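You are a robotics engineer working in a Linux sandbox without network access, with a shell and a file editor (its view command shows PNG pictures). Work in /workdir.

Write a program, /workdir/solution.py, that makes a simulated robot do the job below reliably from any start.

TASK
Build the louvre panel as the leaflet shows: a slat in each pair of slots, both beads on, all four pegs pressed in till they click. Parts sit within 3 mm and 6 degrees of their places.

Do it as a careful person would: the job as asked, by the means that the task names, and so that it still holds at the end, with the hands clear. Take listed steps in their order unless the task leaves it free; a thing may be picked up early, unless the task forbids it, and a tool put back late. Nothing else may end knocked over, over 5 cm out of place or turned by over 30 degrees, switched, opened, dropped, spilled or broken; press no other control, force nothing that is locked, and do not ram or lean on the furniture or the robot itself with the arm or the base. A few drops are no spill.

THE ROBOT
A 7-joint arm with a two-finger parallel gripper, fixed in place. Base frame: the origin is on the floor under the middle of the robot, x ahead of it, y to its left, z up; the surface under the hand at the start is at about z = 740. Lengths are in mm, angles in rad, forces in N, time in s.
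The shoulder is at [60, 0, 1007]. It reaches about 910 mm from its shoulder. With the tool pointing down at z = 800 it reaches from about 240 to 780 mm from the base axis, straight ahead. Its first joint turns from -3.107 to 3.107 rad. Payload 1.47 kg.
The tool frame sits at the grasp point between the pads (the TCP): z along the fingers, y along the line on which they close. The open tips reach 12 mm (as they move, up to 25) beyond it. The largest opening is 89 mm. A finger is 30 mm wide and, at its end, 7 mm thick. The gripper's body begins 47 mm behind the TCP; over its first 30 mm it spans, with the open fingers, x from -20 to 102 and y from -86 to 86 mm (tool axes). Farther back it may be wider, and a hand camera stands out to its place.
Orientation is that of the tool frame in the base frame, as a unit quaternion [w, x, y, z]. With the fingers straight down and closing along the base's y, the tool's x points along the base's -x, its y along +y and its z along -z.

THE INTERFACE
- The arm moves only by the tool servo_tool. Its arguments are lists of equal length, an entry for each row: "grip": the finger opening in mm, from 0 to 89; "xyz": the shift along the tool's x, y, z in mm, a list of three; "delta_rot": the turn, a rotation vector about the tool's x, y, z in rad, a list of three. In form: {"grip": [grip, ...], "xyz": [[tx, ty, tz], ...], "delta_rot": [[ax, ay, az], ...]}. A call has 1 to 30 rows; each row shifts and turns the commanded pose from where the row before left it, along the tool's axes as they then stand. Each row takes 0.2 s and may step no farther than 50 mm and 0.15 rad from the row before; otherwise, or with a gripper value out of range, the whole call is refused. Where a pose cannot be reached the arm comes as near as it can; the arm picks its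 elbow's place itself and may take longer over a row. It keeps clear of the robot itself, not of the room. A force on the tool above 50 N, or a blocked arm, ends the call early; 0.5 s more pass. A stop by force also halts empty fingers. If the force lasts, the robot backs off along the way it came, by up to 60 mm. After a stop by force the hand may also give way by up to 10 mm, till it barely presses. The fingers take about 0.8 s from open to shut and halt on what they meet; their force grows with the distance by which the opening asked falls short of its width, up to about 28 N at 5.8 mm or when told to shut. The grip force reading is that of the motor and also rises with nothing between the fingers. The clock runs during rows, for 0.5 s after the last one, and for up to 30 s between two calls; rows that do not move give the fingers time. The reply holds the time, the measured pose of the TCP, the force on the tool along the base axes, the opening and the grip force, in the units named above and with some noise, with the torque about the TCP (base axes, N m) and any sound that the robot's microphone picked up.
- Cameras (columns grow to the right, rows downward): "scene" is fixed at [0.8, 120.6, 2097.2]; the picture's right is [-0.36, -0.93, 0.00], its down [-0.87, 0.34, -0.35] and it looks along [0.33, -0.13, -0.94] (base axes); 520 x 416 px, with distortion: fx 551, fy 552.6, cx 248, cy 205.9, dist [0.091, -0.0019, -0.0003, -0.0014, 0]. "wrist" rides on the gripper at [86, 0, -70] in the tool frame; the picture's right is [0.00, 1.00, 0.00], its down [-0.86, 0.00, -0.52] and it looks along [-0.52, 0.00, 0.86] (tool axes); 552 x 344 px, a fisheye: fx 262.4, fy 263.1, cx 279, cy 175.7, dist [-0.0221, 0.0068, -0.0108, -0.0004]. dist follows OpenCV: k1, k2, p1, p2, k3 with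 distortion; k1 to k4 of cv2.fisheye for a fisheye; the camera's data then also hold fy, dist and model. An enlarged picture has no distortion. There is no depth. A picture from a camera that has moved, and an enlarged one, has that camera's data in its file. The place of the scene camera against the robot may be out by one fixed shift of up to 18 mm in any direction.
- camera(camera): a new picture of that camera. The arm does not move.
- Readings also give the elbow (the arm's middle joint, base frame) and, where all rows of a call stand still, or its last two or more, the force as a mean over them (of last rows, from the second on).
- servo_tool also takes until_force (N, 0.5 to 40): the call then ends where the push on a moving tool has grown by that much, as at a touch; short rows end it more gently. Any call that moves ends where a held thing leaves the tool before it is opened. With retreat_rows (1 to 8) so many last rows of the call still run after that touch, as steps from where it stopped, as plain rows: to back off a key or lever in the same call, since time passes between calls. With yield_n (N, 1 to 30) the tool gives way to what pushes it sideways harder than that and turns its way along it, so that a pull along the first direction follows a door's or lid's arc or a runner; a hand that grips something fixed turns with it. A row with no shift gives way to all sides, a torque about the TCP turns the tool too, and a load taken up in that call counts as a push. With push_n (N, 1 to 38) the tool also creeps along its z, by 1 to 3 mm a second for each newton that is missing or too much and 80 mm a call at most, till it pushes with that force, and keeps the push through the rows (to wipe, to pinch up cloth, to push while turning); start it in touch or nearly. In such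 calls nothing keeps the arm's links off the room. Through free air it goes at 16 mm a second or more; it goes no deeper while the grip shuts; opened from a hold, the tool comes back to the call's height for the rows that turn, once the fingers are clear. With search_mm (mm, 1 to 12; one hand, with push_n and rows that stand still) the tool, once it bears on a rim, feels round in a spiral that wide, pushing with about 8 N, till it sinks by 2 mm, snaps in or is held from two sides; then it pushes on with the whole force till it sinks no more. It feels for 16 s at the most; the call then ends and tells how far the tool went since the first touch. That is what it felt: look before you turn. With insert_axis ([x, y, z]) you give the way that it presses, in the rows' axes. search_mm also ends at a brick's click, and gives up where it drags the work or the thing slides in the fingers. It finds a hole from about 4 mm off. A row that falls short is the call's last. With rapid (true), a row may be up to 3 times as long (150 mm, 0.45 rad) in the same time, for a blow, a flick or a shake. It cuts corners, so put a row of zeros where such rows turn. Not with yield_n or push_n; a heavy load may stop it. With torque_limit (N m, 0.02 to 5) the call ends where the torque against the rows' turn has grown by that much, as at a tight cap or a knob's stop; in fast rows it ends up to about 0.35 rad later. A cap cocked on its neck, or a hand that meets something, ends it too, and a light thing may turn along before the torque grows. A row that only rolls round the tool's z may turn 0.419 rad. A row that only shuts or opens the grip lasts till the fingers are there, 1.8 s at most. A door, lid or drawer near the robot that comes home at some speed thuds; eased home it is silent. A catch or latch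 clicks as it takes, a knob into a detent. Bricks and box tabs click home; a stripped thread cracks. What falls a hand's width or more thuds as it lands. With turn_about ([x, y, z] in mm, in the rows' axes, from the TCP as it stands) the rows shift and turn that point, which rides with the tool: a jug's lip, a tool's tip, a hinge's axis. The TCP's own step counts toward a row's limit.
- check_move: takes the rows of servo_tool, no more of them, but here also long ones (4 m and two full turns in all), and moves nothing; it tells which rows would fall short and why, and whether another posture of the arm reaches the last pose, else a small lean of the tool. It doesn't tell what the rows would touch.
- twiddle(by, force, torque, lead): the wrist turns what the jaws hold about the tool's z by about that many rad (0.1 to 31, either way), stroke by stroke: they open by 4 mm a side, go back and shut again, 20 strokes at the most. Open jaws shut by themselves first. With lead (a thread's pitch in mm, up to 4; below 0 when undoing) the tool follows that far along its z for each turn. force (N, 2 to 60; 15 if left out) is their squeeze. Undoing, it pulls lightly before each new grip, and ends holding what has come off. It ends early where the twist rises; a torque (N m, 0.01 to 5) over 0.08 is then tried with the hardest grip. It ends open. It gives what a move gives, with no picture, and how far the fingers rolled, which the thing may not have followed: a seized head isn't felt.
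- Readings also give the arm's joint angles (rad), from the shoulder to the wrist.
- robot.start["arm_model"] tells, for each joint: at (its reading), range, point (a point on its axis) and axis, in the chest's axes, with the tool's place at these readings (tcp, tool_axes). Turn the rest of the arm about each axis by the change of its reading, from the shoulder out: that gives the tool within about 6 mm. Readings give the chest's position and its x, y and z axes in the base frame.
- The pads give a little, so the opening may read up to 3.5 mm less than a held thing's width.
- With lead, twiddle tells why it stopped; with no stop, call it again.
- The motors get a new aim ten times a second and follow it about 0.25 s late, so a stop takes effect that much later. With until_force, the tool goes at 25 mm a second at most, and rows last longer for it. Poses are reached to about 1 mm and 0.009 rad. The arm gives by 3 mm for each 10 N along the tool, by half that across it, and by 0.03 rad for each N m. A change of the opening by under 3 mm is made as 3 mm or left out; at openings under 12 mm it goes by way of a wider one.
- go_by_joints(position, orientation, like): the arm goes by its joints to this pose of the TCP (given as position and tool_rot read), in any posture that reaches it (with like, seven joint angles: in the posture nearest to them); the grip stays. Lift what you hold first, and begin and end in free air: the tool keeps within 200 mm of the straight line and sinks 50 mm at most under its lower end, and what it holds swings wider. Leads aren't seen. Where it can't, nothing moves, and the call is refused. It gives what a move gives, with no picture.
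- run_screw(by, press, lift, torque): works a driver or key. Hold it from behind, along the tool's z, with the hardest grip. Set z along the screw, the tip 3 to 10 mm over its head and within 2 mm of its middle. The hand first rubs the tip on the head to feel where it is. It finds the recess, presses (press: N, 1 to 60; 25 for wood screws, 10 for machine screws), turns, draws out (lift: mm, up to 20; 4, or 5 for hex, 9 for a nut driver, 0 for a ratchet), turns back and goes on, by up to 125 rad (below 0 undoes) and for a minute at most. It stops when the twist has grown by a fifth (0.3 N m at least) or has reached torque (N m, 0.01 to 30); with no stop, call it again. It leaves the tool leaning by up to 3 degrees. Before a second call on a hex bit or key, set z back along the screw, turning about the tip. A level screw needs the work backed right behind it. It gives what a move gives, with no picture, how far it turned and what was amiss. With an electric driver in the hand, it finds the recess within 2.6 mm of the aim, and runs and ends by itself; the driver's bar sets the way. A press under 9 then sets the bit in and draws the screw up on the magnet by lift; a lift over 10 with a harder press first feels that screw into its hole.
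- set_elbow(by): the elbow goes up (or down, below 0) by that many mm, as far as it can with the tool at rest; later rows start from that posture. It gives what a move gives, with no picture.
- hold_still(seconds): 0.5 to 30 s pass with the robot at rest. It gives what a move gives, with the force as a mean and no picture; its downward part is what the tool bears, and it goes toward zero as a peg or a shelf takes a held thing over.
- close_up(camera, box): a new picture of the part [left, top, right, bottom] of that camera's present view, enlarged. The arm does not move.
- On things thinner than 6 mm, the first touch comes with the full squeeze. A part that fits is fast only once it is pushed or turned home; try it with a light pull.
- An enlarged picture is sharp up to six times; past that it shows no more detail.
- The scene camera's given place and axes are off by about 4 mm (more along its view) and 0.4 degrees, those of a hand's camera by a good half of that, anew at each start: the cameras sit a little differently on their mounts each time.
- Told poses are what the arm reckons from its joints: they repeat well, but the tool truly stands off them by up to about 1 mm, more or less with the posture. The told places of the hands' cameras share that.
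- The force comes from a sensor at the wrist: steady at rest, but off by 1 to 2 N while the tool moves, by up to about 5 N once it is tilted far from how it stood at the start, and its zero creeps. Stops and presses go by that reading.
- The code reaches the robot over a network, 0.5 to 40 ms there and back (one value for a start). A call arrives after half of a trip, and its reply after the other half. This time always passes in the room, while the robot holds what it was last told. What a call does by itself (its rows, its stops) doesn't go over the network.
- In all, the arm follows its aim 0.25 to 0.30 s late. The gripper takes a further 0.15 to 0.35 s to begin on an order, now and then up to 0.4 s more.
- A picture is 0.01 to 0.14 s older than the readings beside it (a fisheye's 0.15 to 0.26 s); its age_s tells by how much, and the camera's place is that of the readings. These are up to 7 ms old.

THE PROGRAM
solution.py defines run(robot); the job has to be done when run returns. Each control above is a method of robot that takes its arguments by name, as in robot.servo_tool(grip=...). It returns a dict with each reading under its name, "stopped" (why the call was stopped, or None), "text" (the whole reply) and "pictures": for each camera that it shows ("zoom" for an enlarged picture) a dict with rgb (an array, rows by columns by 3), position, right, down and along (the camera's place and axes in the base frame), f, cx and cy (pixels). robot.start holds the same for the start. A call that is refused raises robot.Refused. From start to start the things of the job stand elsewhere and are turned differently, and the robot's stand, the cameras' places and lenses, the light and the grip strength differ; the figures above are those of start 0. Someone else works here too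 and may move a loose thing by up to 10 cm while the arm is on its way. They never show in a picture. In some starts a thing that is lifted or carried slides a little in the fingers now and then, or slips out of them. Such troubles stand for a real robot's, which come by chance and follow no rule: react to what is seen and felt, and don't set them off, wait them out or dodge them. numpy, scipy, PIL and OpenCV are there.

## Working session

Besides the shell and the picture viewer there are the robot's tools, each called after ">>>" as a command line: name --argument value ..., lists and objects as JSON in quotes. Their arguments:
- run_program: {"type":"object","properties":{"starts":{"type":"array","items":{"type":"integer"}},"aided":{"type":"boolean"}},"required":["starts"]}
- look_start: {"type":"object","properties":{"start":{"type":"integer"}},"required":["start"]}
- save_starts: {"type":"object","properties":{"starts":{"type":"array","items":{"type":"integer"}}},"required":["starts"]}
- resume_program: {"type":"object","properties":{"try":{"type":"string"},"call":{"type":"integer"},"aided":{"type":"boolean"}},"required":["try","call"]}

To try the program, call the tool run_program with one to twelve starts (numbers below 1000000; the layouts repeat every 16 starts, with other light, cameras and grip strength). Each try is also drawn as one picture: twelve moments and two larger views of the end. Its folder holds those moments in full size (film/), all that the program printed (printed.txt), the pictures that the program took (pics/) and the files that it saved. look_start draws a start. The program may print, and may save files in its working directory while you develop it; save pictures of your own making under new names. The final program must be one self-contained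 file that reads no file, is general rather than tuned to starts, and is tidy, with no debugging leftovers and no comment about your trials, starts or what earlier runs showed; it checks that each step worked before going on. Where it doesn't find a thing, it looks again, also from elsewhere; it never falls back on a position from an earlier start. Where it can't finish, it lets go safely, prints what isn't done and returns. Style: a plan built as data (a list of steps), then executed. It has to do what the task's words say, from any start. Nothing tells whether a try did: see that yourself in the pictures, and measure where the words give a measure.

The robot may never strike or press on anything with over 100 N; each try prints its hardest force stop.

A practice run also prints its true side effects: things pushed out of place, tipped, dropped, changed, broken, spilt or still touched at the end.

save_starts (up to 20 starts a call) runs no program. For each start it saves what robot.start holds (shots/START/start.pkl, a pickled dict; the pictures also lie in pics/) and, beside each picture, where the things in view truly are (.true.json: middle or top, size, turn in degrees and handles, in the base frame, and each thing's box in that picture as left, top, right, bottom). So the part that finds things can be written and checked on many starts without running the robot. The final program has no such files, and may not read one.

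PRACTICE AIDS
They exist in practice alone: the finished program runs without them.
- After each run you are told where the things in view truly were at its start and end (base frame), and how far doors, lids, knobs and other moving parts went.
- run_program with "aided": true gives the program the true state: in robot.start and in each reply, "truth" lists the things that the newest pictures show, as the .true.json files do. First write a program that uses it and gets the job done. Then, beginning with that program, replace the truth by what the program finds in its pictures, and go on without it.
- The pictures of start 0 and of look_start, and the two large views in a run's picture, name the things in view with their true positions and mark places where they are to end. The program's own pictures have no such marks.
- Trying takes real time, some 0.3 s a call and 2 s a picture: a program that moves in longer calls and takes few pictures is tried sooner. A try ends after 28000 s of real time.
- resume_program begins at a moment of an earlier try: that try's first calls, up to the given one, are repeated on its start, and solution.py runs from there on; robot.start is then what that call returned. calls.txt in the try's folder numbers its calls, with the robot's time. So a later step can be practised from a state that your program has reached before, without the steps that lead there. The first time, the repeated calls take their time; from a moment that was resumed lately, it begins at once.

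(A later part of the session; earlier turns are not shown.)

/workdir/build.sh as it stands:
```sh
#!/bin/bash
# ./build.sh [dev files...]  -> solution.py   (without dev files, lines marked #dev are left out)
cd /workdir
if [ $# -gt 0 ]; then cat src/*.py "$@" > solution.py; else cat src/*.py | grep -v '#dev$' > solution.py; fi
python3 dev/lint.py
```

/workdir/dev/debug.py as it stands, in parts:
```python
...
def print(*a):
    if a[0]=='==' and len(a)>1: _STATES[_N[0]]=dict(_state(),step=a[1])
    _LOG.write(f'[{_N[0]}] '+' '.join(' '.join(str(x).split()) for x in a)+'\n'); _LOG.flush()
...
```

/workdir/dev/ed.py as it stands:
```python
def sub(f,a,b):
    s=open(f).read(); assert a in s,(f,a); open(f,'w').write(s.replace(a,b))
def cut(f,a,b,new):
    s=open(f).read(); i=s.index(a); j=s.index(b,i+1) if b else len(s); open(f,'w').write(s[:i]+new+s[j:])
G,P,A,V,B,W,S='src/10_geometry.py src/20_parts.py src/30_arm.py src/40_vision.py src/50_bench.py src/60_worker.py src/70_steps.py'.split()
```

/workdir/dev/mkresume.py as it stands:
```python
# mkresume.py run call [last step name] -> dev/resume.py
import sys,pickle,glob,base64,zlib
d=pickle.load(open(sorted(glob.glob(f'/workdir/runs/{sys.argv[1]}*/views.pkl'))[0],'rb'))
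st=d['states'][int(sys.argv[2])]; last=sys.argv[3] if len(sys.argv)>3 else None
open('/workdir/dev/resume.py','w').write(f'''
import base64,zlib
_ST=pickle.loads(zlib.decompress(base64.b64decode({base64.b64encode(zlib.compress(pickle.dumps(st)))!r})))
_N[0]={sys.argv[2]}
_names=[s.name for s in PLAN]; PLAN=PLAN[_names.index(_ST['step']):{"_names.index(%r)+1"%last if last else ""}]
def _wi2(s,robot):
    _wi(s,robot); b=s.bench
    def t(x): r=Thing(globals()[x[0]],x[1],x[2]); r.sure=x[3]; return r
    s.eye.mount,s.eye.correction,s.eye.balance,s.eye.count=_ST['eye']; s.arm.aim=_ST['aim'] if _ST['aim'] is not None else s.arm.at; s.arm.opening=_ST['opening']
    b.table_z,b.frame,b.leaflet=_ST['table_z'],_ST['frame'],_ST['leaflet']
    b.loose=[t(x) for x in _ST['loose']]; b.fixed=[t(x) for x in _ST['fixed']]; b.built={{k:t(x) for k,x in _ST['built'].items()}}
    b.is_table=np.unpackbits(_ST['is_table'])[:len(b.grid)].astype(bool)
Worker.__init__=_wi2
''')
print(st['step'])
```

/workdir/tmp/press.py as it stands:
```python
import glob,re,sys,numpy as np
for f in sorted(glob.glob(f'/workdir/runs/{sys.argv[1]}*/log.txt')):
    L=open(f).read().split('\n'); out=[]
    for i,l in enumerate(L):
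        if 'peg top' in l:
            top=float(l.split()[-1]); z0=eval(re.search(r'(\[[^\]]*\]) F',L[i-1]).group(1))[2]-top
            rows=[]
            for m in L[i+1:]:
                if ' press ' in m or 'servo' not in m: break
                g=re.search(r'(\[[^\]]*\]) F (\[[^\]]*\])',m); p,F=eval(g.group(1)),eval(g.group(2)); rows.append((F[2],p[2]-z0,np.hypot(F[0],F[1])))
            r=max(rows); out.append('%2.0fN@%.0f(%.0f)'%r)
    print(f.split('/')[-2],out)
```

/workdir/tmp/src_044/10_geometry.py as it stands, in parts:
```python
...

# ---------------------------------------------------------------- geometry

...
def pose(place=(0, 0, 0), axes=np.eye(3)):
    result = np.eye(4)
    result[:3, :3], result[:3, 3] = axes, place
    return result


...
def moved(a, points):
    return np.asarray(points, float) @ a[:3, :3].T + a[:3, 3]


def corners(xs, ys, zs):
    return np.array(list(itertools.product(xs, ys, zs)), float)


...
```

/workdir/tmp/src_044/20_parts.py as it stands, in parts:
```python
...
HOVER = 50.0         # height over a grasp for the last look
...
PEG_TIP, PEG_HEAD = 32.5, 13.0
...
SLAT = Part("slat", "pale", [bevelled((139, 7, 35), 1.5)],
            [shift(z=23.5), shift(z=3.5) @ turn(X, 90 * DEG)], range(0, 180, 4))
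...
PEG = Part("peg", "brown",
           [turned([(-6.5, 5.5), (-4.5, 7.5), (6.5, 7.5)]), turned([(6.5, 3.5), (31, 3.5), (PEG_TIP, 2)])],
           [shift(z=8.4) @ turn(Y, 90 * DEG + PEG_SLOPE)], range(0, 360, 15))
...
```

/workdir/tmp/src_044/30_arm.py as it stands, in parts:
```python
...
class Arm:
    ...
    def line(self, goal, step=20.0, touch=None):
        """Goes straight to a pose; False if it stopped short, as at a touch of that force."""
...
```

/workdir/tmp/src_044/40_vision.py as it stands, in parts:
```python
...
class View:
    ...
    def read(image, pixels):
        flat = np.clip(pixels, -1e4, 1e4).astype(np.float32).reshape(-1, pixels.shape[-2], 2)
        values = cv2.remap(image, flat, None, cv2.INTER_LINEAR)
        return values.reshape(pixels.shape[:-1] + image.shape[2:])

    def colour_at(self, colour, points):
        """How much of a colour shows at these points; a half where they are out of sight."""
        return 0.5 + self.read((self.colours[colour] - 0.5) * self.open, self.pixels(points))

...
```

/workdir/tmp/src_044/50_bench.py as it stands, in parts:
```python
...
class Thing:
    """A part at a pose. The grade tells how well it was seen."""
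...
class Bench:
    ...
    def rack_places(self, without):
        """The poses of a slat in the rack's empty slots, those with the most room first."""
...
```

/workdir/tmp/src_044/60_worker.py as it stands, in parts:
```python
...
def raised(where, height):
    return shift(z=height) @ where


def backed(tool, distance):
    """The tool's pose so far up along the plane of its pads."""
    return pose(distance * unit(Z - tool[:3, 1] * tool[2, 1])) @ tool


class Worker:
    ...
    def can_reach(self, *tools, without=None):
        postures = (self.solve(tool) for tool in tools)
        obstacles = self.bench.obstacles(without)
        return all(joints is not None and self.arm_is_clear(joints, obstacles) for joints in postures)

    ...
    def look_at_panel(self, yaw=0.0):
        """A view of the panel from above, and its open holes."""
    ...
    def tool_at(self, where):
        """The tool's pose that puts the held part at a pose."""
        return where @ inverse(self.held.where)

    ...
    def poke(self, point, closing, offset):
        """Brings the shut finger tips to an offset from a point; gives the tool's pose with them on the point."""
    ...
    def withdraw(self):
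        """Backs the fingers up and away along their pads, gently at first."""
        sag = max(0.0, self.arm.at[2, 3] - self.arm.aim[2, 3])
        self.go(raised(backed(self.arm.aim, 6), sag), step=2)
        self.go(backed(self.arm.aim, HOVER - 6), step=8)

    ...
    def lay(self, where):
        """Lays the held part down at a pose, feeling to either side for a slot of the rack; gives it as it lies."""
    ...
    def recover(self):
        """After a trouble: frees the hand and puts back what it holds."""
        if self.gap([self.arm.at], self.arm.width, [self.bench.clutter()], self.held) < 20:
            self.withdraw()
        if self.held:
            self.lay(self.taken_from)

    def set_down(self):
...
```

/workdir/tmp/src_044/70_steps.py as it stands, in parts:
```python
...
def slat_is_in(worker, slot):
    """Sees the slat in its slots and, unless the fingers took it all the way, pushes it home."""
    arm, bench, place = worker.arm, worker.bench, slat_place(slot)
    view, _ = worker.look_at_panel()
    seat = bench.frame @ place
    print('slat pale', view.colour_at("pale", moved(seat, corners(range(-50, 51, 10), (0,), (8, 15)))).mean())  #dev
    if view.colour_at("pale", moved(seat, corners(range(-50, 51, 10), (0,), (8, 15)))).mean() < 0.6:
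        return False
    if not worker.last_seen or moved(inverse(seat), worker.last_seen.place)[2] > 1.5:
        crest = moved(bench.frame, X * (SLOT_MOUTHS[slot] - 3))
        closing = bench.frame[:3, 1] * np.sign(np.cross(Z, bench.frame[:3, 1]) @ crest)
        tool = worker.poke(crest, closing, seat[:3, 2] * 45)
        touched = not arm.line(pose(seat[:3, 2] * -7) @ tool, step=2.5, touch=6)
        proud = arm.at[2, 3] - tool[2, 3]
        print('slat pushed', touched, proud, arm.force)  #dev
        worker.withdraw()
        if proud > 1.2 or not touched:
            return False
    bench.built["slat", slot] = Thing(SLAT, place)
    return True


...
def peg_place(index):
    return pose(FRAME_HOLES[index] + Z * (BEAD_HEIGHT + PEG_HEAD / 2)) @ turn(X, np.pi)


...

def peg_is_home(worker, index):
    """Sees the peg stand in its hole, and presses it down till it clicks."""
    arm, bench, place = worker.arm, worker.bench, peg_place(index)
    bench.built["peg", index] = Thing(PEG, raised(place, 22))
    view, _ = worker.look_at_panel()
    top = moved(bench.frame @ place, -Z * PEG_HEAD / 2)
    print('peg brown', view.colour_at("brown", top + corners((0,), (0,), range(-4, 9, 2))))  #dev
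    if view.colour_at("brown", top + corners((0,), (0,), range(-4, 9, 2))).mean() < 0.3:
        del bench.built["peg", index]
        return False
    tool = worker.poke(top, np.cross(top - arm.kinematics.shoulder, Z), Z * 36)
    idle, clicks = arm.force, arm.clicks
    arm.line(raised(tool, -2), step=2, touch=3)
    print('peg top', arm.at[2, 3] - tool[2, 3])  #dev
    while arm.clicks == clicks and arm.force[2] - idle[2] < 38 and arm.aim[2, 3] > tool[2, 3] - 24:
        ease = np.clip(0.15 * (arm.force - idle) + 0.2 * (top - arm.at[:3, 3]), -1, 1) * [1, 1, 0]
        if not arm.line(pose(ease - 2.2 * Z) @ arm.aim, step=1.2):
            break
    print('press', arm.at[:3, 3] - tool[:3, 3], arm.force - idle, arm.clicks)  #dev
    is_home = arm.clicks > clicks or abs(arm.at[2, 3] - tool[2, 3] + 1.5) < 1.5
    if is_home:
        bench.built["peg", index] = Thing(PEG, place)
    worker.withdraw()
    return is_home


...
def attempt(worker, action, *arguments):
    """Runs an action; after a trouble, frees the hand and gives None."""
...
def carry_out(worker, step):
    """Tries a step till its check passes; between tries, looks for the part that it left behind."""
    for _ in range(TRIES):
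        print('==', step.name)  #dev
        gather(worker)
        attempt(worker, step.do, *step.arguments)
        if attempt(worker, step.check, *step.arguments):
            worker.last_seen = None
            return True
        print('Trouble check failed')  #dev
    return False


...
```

```bash
cd /workdir && cat > tmp/e.py <<'E'
exec(open('dev/ed.py').read())
sub(S,"""        touched = not arm.line(pose(seat[:3, 2] * -7) @ tool, step=2.5, touch=6)
""","""        touched = not all(arm.line(pose(seat[:3, 2] * z) @ tool, step, touch=6) for z, step in ((3, 2.5), (-7, 1)))
""")
sub(S,"""        if not arm.line(pose(ease - 2.2 * Z) @ arm.aim, step=1.2):
            break
""","""        sways = 1.2 * np.array([X, Y, -X, -Y]) if arm.force[2] - idle[2] > 11 else []  # off the edge of the lower hole
        if not all(arm.line(stop, step=1.2) for stop in [pose(way) @ arm.aim for way in (*sways, ease - 2.2 * Z)]):
            break
""")
sub(S,"""        if attempt(worker, step.check, *step.arguments):
""","""        if any(attempt(worker, step.check, *step.arguments) for _ in range(2)):
""")
sub(W,"""            self.lay(self.taken_from)
""","""            places = [self.taken_from] + self.bench.rack_places(None) * (self.held.part is SLAT)
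            self.lay(next((where for where in places if self.can_reach(
                self.tool_at(where), backed(self.tool_at(where), HOVER))), self.taken_from))
""")
E
python3 tmp/e.py; grep "== fit peg" runs/044_start1009/log.txt runs/044_start1030/log.txt runs/044_start1012/log.txt
```

```text
runs/044_start1009/log.txt:[415] == fit peg 1
runs/044_start1009/log.txt:[466] == fit peg 2
runs/044_start1009/log.txt:[541] == fit peg 3
runs/044_start1009/log.txt:[592] == fit peg 4
runs/044_start1030/log.txt:[309] == fit peg 1
runs/044_start1030/log.txt:[360] == fit peg 2
runs/044_start1030/log.txt:[413] == fit peg 3
runs/044_start1030/log.txt:[463] == fit peg 4
runs/044_start1012/log.txt:[410] == fit peg 1
runs/044_start1012/log.txt:[482] == fit peg 2
runs/044_start1012/log.txt:[558] == fit peg 3
runs/044_start1012/log.txt:[609] == fit peg 4
```

```bash
cd /workdir && python3 dev/mkresume.py 044_start1030 309 && ./build.sh dev/debug.py dev/resume.py
```

```text
fit peg 1
```

>>> resume_program --try "044_start1030" --call 309 --aided true

```text
start 1030: the program ran to its end; ended at 793 s after 256 calls; force stops 1, the hardest at 50 N; side effects: none; picture: runs/045_start1030/film.png
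truly, at the start (base frame, mm): louvre slat middle [460.0, 403.0, 763.0], turned -90.0 degrees; louvre slat middle [460.0, 371.0, 763.0], turned -90.0 degrees; louvre slat middle [459.0, 339.0, 763.0], turned -90.0 degrees; louvre slat middle [459.0, 307.0, 763.0], turned -90.0 degrees; louvre slat middle [459.0, 275.0, 763.0], turned -90.0 degrees; louvre slat middle [459.0, 243.0, 763.0], turned -90.0 degrees; louvre slat middle [459.0, 211.0, 763.0], turned -90.0 degrees; louvre bead middle [491.0, -261.0, 747.0], turned -177.0 degrees; louvre bead middle [594.0, -448.0, 747.0], turned 69.0 degrees; bead peg middle [320.0, -423.0, 746.0], turned -18.0 degrees; bead peg middle [630.0, -192.0, 746.0], turned 116.0 degrees; bead peg middle [319.0, -492.0, 746.0], turned -169.0 degrees; bead peg middle [475.0, -506.0, 746.0], turned 108.0 degrees; louvre frame middle [459.0, -28.0, 759.0], turned -90.0 degrees
truly, at the end (base frame, mm): louvre slat middle [458.0, -135.0, 759.0], turned -90.0 degrees; louvre slat middle [458.0, -63.0, 759.0], turned -90.0 degrees; louvre slat middle [458.0, -99.0, 759.0], turned -90.0 degrees; louvre slat middle [459.0, -27.0, 759.0], turned -90.0 degrees; louvre slat middle [458.0, 9.0, 759.0], turned -90.0 degrees; louvre slat middle [459.0, 45.0, 759.0], turned -90.0 degrees; louvre slat middle [459.0, 81.0, 759.0], turned -90.0 degrees; louvre bead middle [532.0, -27.0, 782.0], turned -90.0 degrees; louvre bead middle [385.0, -27.0, 782.0], turned 90.0 degrees; bead peg middle [537.0, 72.0, 782.0], turned -89.0 degrees; bead peg middle [381.0, 73.0, 782.0], turned 29.0 degrees; bead peg middle [380.0, -127.0, 782.0], turned -30.0 degrees; bead peg middle [536.0, -128.0, 782.0], turned 2.0 degrees; louvre frame middle [458.0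, -27.0, 759.0], turned -90.0 degrees; leaflet middle [799.0, -1.0, 873.0], turned -84.0 degrees
```

```bash
cd /workdir && python3 tmp/press.py 045; awk '/peg top/{on=1} on{print} /press/{on=0}' runs/045*/log.txt | cut -c1-90 | head -64
```

```text
045_start1030 ['18N@7(2)', '18N@7(2)', '16N@7(2)', '15N@7(3)']
[351] peg top 11.418899777197566
[352] . servo t 508.1 [382.3, 74.2, 837.8] F [0.1, -0.4, 3.1] w 0.0   
[353] . servo t 509.1 [381.7, 74.1, 836.8] F [0.7, 0.0, 4.2] w 0.0   
[354] . servo t 510.0 [382.6, 74.3, 836.6] F [-0.5, -0.4, 8.1] w 0.0   
[355] . servo t 511.0 [383.0, 74.3, 836.1] F [-1.1, -0.3, 11.6] w 0.0   
[356] . servo t 511.7 [384.0, 74.3, 835.7] F [-1.1, -0.6, 11.7] w 0.0   
[357] . servo t 512.7 [383.6, 75.2, 835.7] F [-0.6, -1.7, 11.4] w 0.0   
[358] . servo t 513.6 [381.7, 74.4, 835.4] F [-0.6, -0.3, 11.6] w 0.0   
[359] . servo t 514.6 [382.7, 73.2, 835.1] F [-1.3, 0.9, 9.8] w 0.0   
[360] . servo t 515.8 [383.1, 73.9, 835.2] F [-1.5, 0.1, 14.2] w 0.0   
[361] . servo t 516.5 [384.1, 74.2, 835.0] F [-1.7, 0.0, 14.2] w 0.0   
[362] . servo t 517.5 [383.3, 74.8, 834.8] F [-1.2, -2.1, 14.0] w 0.0   
[363] . servo t 518.4 [382.0, 74.5, 834.6] F [-1.1, -0.7, 13.4] w 0.0   
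[364] . servo t 519.4 [382.5, 73.5, 834.4] F [-1.8, 0.5, 13.8] w 0.0   
[365] . servo t 520.5 [383.1, 74.3, 834.4] F [-1.9, -1.0, 18.0] w 0.0   
[366] . servo t 521.3 [383.9, 74.5, 834.4] F [-2.4, -0.4, 18.0] w 0.0   
[367] . servo t 522.2 [383.1, 74.9, 834.1] F [-1.4, -1.6, 17.8] w 0.0   
[368] . servo t 523.2 [382.3, 74.5, 834.0] F [-1.2, -0.4, 15.6] w 0.0   
[369] . servo t 524.1 [381.9, 73.1, 830.9] F [-0.5, 1.2, 10.4] w 0.0   
[370] . servo t 525.3 [381.4, 74.0, 828.6] F [-0.1, -0.1, 10.3] w 0.0   
[371] . servo t 526.2 [381.6, 73.9, 826.4] F [0.2, 0.6, 9.9] w 0.0   {'heard': 'snap'}
[371] press [ 0.2 -0.03 -0.88] [-0.4 0.7 10. ] 1
[414] peg top 11.318899777197544
[415] . servo t 592.4 [536.9, 73.6, 837.1] F [-0.1, -0.3, 1.8] w 0.0   
[416] . servo t 593.4 [537.2, 73.4, 837.1] F [-0.5, -0.8, 4.0] w 0.0   
[417] . servo t 594.3 [538.1, 73.1, 836.9] F [-0.6, -0.1, 8.4] w 0.0   
[418] . servo t 595.3 [538.3, 73.4, 836.4] F [-0.8, -0.5, 11.1] w 0.0   
[419] . servo t 596.2 [538.9, 73.2, 836.3] F [-1.2, -0.4, 10.4] w 0.0   
[420] . servo t 597.2 [538.2, 74.0, 836.2] F [-0.4, -1.4, 10.1] w 0.0   
[421] . servo t 598.1 [537.3, 73.4, 836.1] F [-0.6, -0.4, 9.9] w 0.0   
[422] . servo t 599.1 [537.4, 73.0, 835.9] F [-0.7, 0.2, 10.1] w 0.0   
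[423] . servo t 600.2 [538.6, 73.1, 835.8] F [-1.1, -0.8, 13.1] w 0.0   
[424] . servo t 601.2 [538.9, 73.2, 835.7] F [-1.5, -1.1, 13.2] w 0.0   
[425] . servo t 602.1 [538.7, 73.5, 835.7] F [-1.0, -1.6, 12.9] w 0.0   
[426] . servo t 603.1 [536.5, 73.7, 835.2] F [-0.8, -0.6, 11.2] w 0.0   
[427] . servo t 604.0 [537.7, 72.8, 835.2] F [-1.4, 0.8, 11.6] w 0.0   
[428] . servo t 605.2 [538.0, 73.2, 835.0] F [-1.1, -0.6, 14.4] w 0.0   
[429] . servo t 606.1 [538.5, 73.3, 835.0] F [-1.8, -1.1, 14.9] w 0.0   
[430] . servo t 607.1 [538.5, 73.6, 834.9] F [-1.5, -1.6, 14.6] w 0.0   
[431] . servo t 608.0 [536.9, 73.8, 834.8] F [-1.3, -0.9, 15.0] w 0.0   
[432] . servo t 609.0 [537.5, 72.7, 834.5] F [-2.1, 0.5, 15.2] w 0.0   
[433] . servo t 610.1 [538.0, 73.0, 834.4] F [-2.2, -0.9, 17.8] w 0.0   
[434] . servo t 610.9 [539.1, 73.3, 834.2] F [-2.8, -1.3, 17.7] w 0.0   
[435] . servo t 611.9 [537.9, 73.6, 834.2] F [-1.3, -1.1, 16.1] w 0.0   
[436] . servo t 612.8 [535.6, 73.2, 830.9] F [0.5, 0.4, 9.6] w 0.0   
[437] . servo t 613.8 [536.1, 72.8, 829.6] F [-0.6, 0.7, 9.9] w 0.0   
[438] . servo t 614.9 [536.2, 73.4, 828.1] F [-0.9, -0.3, 10.4] w 0.0   
[439] . servo t 615.9 [535.9, 73.7, 825.7] F [-0.5, -0.7, 9.6] w 0.0   {'heard': 'snap'}
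[439] press [-1.05 0.63 -1.58] [-1.1 -0.3 9.6] 2
[481] peg top 12.418899777197566
[482] . servo t 683.6 [380.7, -126.6, 838.8] F [0.6, -0.1, 3.8] w 0.0   
[483] . servo t 684.6 [380.6, -126.3, 836.9] F [0.4, -0.3, 4.3] w 0.0   
[484] . servo t 685.6 [380.9, -126.5, 836.0] F [-0.4, -0.1, 7.6] w 0.0   
[485] . servo t 686.5 [380.9, -126.4, 835.5] F [-0.6, -0.5, 9.8] w 0.0   
[486] . servo t 687.5 [381.7, -126.6, 834.9] F [-1.4, 0.0, 13.7] w 0.0   
[487] . servo t 688.4 [381.8, -126.6, 834.9] F [-1.7, -0.1, 13.4] w 0.0   
[488] . servo t 689.4 [380.9, -126.0, 834.5] F [-0.8, -0.3, 12.5] w 0.0   
[489] . servo t 690.3 [380.4, -126.5, 834.5] F [-0.2, 0.4, 12.2] w 0.0   
[490] . servo t 691.3 [381.3, -127.6, 834.4] F [-1.4, 1.2, 12.9] w 0.0   
[491] . servo t 692.4 [381.6, -127.2, 834.3] F [-1.6, 0.2, 16.3] w 0.0   
[492] . servo t 693.2 [382.2, -127.2, 834.3] F [-2.3, 0.3, 16.5] w 0.0   
[493] . servo t 694.1 [380.2, -126.0, 831.3] F [-0.4, -0.7, 10.4] w 0.0   
[494] . servo t 695.1 [379.7, -126.3, 831.1] F [1.0, 0.2, 9.6] w 0.0   
[495] . servo t 696.0 [380.3, -126.9, 830.8] F [0.7, 1.5, 7.6] w 0.0   
```

```bash
cd /workdir && cat > tmp/e.py <<'E'
exec(open('dev/ed.py').read())
cut(S,"def peg_is_home","# ---------------------------------",'''def press_peg(worker, top):
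    """Presses a standing peg down till it clicks; True if it did, or if its top is felt at that point."""
    arm = worker.arm
    tool = worker.poke(top, np.cross(top - arm.kinematics.shoulder, Z), Z * 36)
    idle, clicks = arm.force, arm.clicks
    arm.line(raised(tool, -2), step=2, touch=3)
    print('peg top', arm.at[2, 3] - tool[2, 3])  #dev
    touch = arm.at[:3, 3]
    while arm.clicks == clicks and arm.force[2] - idle[2] < 38 and arm.aim[2, 3] > tool[2, 3] - 24:
        # The arm gives sideways under load, which cocks the peg: steer against that, and rock a peg that binds.
        ease = np.clip(0.15 * (arm.force - idle) + 0.8 * (touch - arm.at[:3, 3]), -1.2, 1.2) * [1, 1, 0]
        rocks = 1.2 * np.array([X, Y, -X, -Y]) if arm.force[2] - idle[2] > 12 else []
        if not all(arm.line(stop, step=1.2) for stop in [pose(way) @ arm.aim for way in (*rocks, ease - 2.2 * Z)]):
            break
    print('press', arm.at[:3, 3] - tool[:3, 3], arm.force - idle, arm.clicks)  #dev
    return arm.clicks > clicks or abs(arm.at[2, 3] - tool[2, 3] + 1.5) < 1.5


def peg_is_home(worker, index):
    """Sees the peg stand in its hole, and presses it home."""
    bench, place = worker.bench, peg_place(index)
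    bench.built["peg", index] = Thing(PEG, raised(place, 22))
    view, _ = worker.look_at_panel()
    top = moved(bench.frame @ place, -Z * PEG_HEAD / 2)
    print('peg brown', view.colour_at("brown", top + corners((0,), (0,), range(-4, 9, 2))))  #dev
    if view.colour_at("brown", top + corners((0,), (0,), range(-4, 9, 2))).mean() < 0.3:
        del bench.built["peg", index]
        return False
    is_home = press_peg(worker, top)
    if is_home:
        bench.built["peg", index] = Thing(PEG, place)
    worker.withdraw()
    return is_home


''')
E
python3 tmp/e.py; ./build.sh dev/debug.py dev/resume.py
```

```text
(no output)
```

>>> resume_program --try "044_start1030" --call 309 --aided true

```text
start 1030: the program ran to its end; ended at 773 s after 240 calls; force stops 0; side effects: none; picture: runs/046_start1030/film.png
truly, at the start (base frame, mm): louvre slat middle [460.0, 403.0, 763.0], turned -90.0 degrees; louvre slat middle [460.0, 371.0, 763.0], turned -90.0 degrees; louvre slat middle [459.0, 339.0, 763.0], turned -90.0 degrees; louvre slat middle [459.0, 307.0, 763.0], turned -90.0 degrees; louvre slat middle [459.0, 275.0, 763.0], turned -90.0 degrees; louvre slat middle [459.0, 243.0, 763.0], turned -90.0 degrees; louvre slat middle [459.0, 211.0, 763.0], turned -90.0 degrees; louvre bead middle [491.0, -261.0, 747.0], turned -177.0 degrees; louvre bead middle [594.0, -448.0, 747.0], turned 69.0 degrees; bead peg middle [320.0, -423.0, 746.0], turned -18.0 degrees; bead peg middle [630.0, -192.0, 746.0], turned 116.0 degrees; bead peg middle [319.0, -492.0, 746.0], turned -169.0 degrees; bead peg middle [475.0, -506.0, 746.0], turned 108.0 degrees; louvre frame middle [459.0, -28.0, 759.0], turned -90.0 degrees
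truly, at the end (base frame, mm): louvre slat middle [458.0, -135.0, 759.0], turned -90.0 degrees; louvre slat middle [458.0, -63.0, 759.0], turned -90.0 degrees; louvre slat middle [458.0, -99.0, 759.0], turned -90.0 degrees; louvre slat middle [459.0, -27.0, 759.0], turned -90.0 degrees; louvre slat middle [458.0, 9.0, 759.0], turned -90.0 degrees; louvre slat middle [459.0, 45.0, 759.0], turned -90.0 degrees; louvre slat middle [459.0, 81.0, 759.0], turned -90.0 degrees; louvre bead middle [532.0, -28.0, 782.0], turned -90.0 degrees; louvre bead middle [385.0, -27.0, 782.0], turned 90.0 degrees; bead peg middle [537.0, 72.0, 782.0], turned -90.0 degrees; bead peg middle [381.0, 73.0, 782.0], turned 30.0 degrees; bead peg middle [380.0, -127.0, 782.0], turned -30.0 degrees; bead peg middle [536.0, -128.0, 783.0], turned 1.0 degrees; louvre frame middle [458.0, -27.0, 759.0], turned -90.0 degrees; leaflet middle [799.0, -1.0, 873.0], turned -84.0 degrees
```

```bash
cd /workdir && python3 tmp/press.py 046; awk '/peg top/{on=1} on{print} /press/{on=0}' runs/046*/log.txt | cut -c1-90 | head -64
```

```text
046_start1030 ['17N@7(3)', '16N@7(2)', '15N@7(2)', '13N@7(2)']
[351] peg top 12.018899777197475
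[352] . servo t 506.8 [381.7, 74.4, 838.4] F [0.6, -0.2, 2.5] w 0.0   
[353] . servo t 507.7 [382.3, 74.3, 836.7] F [-0.1, -0.4, 4.1] w 0.0   
[354] . servo t 508.7 [381.4, 74.2, 836.4] F [0.0, -0.1, 6.1] w 0.0   
[355] . servo t 509.6 [382.2, 74.8, 835.8] F [-0.9, -0.7, 10.3] w 0.0   
[356] . servo t 510.6 [382.4, 74.2, 835.1] F [-1.0, -1.1, 13.7] w 0.0   
[357] . servo t 511.5 [383.3, 74.4, 835.1] F [-1.8, -0.3, 14.6] w 0.0   
[358] . servo t 512.5 [382.7, 75.2, 835.0] F [-1.2, -1.3, 12.3] w 0.0   
[359] . servo t 513.4 [381.4, 74.4, 834.6] F [-0.3, -0.1, 11.9] w 0.0   
[360] . servo t 514.4 [381.9, 73.9, 834.3] F [-1.3, 0.5, 12.6] w 0.0   
[361] . servo t 515.5 [382.7, 74.6, 834.4] F [-1.1, -1.2, 16.2] w 0.0   
[362] . servo t 516.3 [383.5, 74.9, 834.3] F [-2.5, -1.0, 16.8] w 0.0   
[363] . servo t 517.2 [382.2, 74.9, 834.2] F [-1.3, -2.0, 16.3] w 0.0   
[364] . servo t 518.2 [381.6, 74.5, 833.9] F [-0.5, -0.4, 15.6] w 0.0   
[365] . servo t 519.1 [382.0, 73.6, 833.9] F [-1.5, 0.9, 14.2] w 0.0   
[366] . servo t 520.3 [381.1, 73.9, 830.1] F [0.5, 0.0, 10.0] w 0.0   
[367] . servo t 521.2 [381.0, 74.4, 827.5] F [0.6, -1.1, 10.1] w 0.0   
[368] . servo t 522.2 [381.4, 74.6, 825.7] F [-0.5, -2.1, 11.6] w 0.0   {'heard': 'snap'}
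[368] press [-0.03 0.64 -1.58] [-0.9 -1.5 11.4] 1
[411] peg top 11.518899777197475
[412] . servo t 589.0 [538.2, 73.2, 838.8] F [0.5, -0.3, 3.2] w 0.0   
[413] . servo t 589.9 [537.4, 73.0, 837.0] F [-0.1, -0.4, 3.9] w 0.0   
[414] . servo t 590.9 [537.6, 73.0, 836.7] F [0.0, -0.2, 6.0] w 0.0   
[415] . servo t 591.8 [537.5, 72.9, 835.9] F [0.0, 0.1, 8.5] w 0.0   
[416] . servo t 592.8 [538.9, 72.8, 836.0] F [-1.0, -0.3, 12.7] w 0.0   
[417] . servo t 593.7 [538.9, 72.7, 835.9] F [-1.2, -0.1, 12.9] w 0.0   
[418] . servo t 594.7 [539.1, 73.5, 835.5] F [-1.1, -0.8, 12.4] w 0.0   
[419] . servo t 595.6 [537.7, 72.9, 835.1] F [-1.0, -0.2, 12.0] w 0.0   
[420] . servo t 596.6 [537.9, 72.2, 835.1] F [-1.2, 0.9, 10.9] w 0.0   
[421] . servo t 597.7 [537.8, 72.7, 834.9] F [-0.8, -0.5, 13.8] w 0.0   
[422] . servo t 598.7 [538.3, 72.7, 834.9] F [-2.0, 0.0, 14.0] w 0.0   
[423] . servo t 599.6 [537.7, 73.8, 834.7] F [-1.0, -1.1, 13.8] w 0.0   
[424] . servo t 600.6 [537.3, 73.4, 834.6] F [-0.5, 0.2, 13.6] w 0.0   
[425] . servo t 601.5 [537.6, 73.0, 834.4] F [-1.0, 1.0, 14.1] w 0.0   
[426] . servo t 602.7 [537.7, 73.2, 834.4] F [-1.1, -0.1, 15.5] w 0.0   
[427] . servo t 603.6 [538.7, 73.2, 834.3] F [-2.2, -0.3, 16.1] w 0.0   
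[428] . servo t 604.6 [537.9, 73.6, 834.1] F [-0.8, -1.0, 15.8] w 0.0   
[429] . servo t 605.5 [537.2, 73.4, 834.0] F [0.1, -0.4, 15.0] w 0.0   
[430] . servo t 606.5 [537.7, 72.9, 834.0] F [-1.4, 0.5, 15.7] w 0.0   
[431] . servo t 607.6 [536.9, 72.9, 828.7] F [0.2, 0.5, 9.8] w 0.0   
[432] . servo t 608.6 [537.2, 73.2, 826.8] F [0.1, 0.3, 9.9] w 0.0   {'heard': 'snap'}
[432] press [-0.01 0.41 -0.48] [-0.6 -0.1 10.1] 2
[474] peg top 10.618899777197498
[475] . servo t 672.9 [380.4, -126.8, 837.2] F [0.5, -0.2, 3.1] w 0.0   
[476] . servo t 673.8 [380.7, -126.9, 836.8] F [-0.2, -0.1, 6.1] w 0.0   
[477] . servo t 674.8 [381.3, -127.0, 835.9] F [-1.1, -0.1, 10.0] w 0.0   
[478] . servo t 675.9 [380.6, -126.6, 835.3] F [-1.3, -0.5, 11.1] w 0.0   
[479] . servo t 676.9 [381.1, -126.6, 834.6] F [-1.6, -0.5, 15.0] w 0.0   
[480] . servo t 677.6 [381.8, -127.0, 834.4] F [-2.4, 0.1, 14.7] w 0.0   
[481] . servo t 678.6 [380.9, -126.1, 834.2] F [-1.4, -1.4, 13.2] w 0.0   
[482] . servo t 679.5 [380.1, -126.5, 834.1] F [-0.3, 0.4, 13.0] w 0.0   
[483] . servo t 680.5 [380.6, -127.5, 833.8] F [-1.9, 1.6, 14.1] w 0.0   
[484] . servo t 681.7 [379.8, -126.7, 830.5] F [0.5, -0.3, 10.5] w 0.0   
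[485] . servo t 682.6 [379.9, -126.4, 828.4] F [-0.5, -0.5, 10.4] w 0.0   
[486] . servo t 683.6 [380.1, -126.5, 826.3] F [-0.9, 0.0, 10.2] w 0.0   {'heard': 'snap'}
[486] press [-0.02 0.01 -0.98] [-1.7 0.7 9.6] 3
[530] peg top 11.718899777197521
[531] . servo t 752.8 [535.7, -127.2, 837.4] F [0.8, -1.3, 0.9] w 0.0   
[532] . servo t 753.7 [536.7, -127.7, 836.8] F [0.2, -0.3, 4.0] w 0.0   
[533] . servo t 754.7 [537.2, -127.5, 836.3] F [-0.2, -0.4, 6.7] w 0.0   
[534] . servo t 755.8 [536.4, -127.8, 835.4] F [0.6, 0.4, 7.7] w 0.0   
[535] . servo t 756.8 [537.0, -127.6, 834.8] F [-0.7, -0.3, 11.0] w 0.0   
[536] . servo t 757.7 [536.6, -127.8, 834.4] F [-0.7, -0.3, 12.7] w 0.0   
[537] . servo t 758.7 [537.3, -127.9, 834.4] F [-1.8, 0.1, 12.9] w 0.0   
```

```bash
cd /workdir && ./build.sh dev/debug.py
```

```text
(no output)
```

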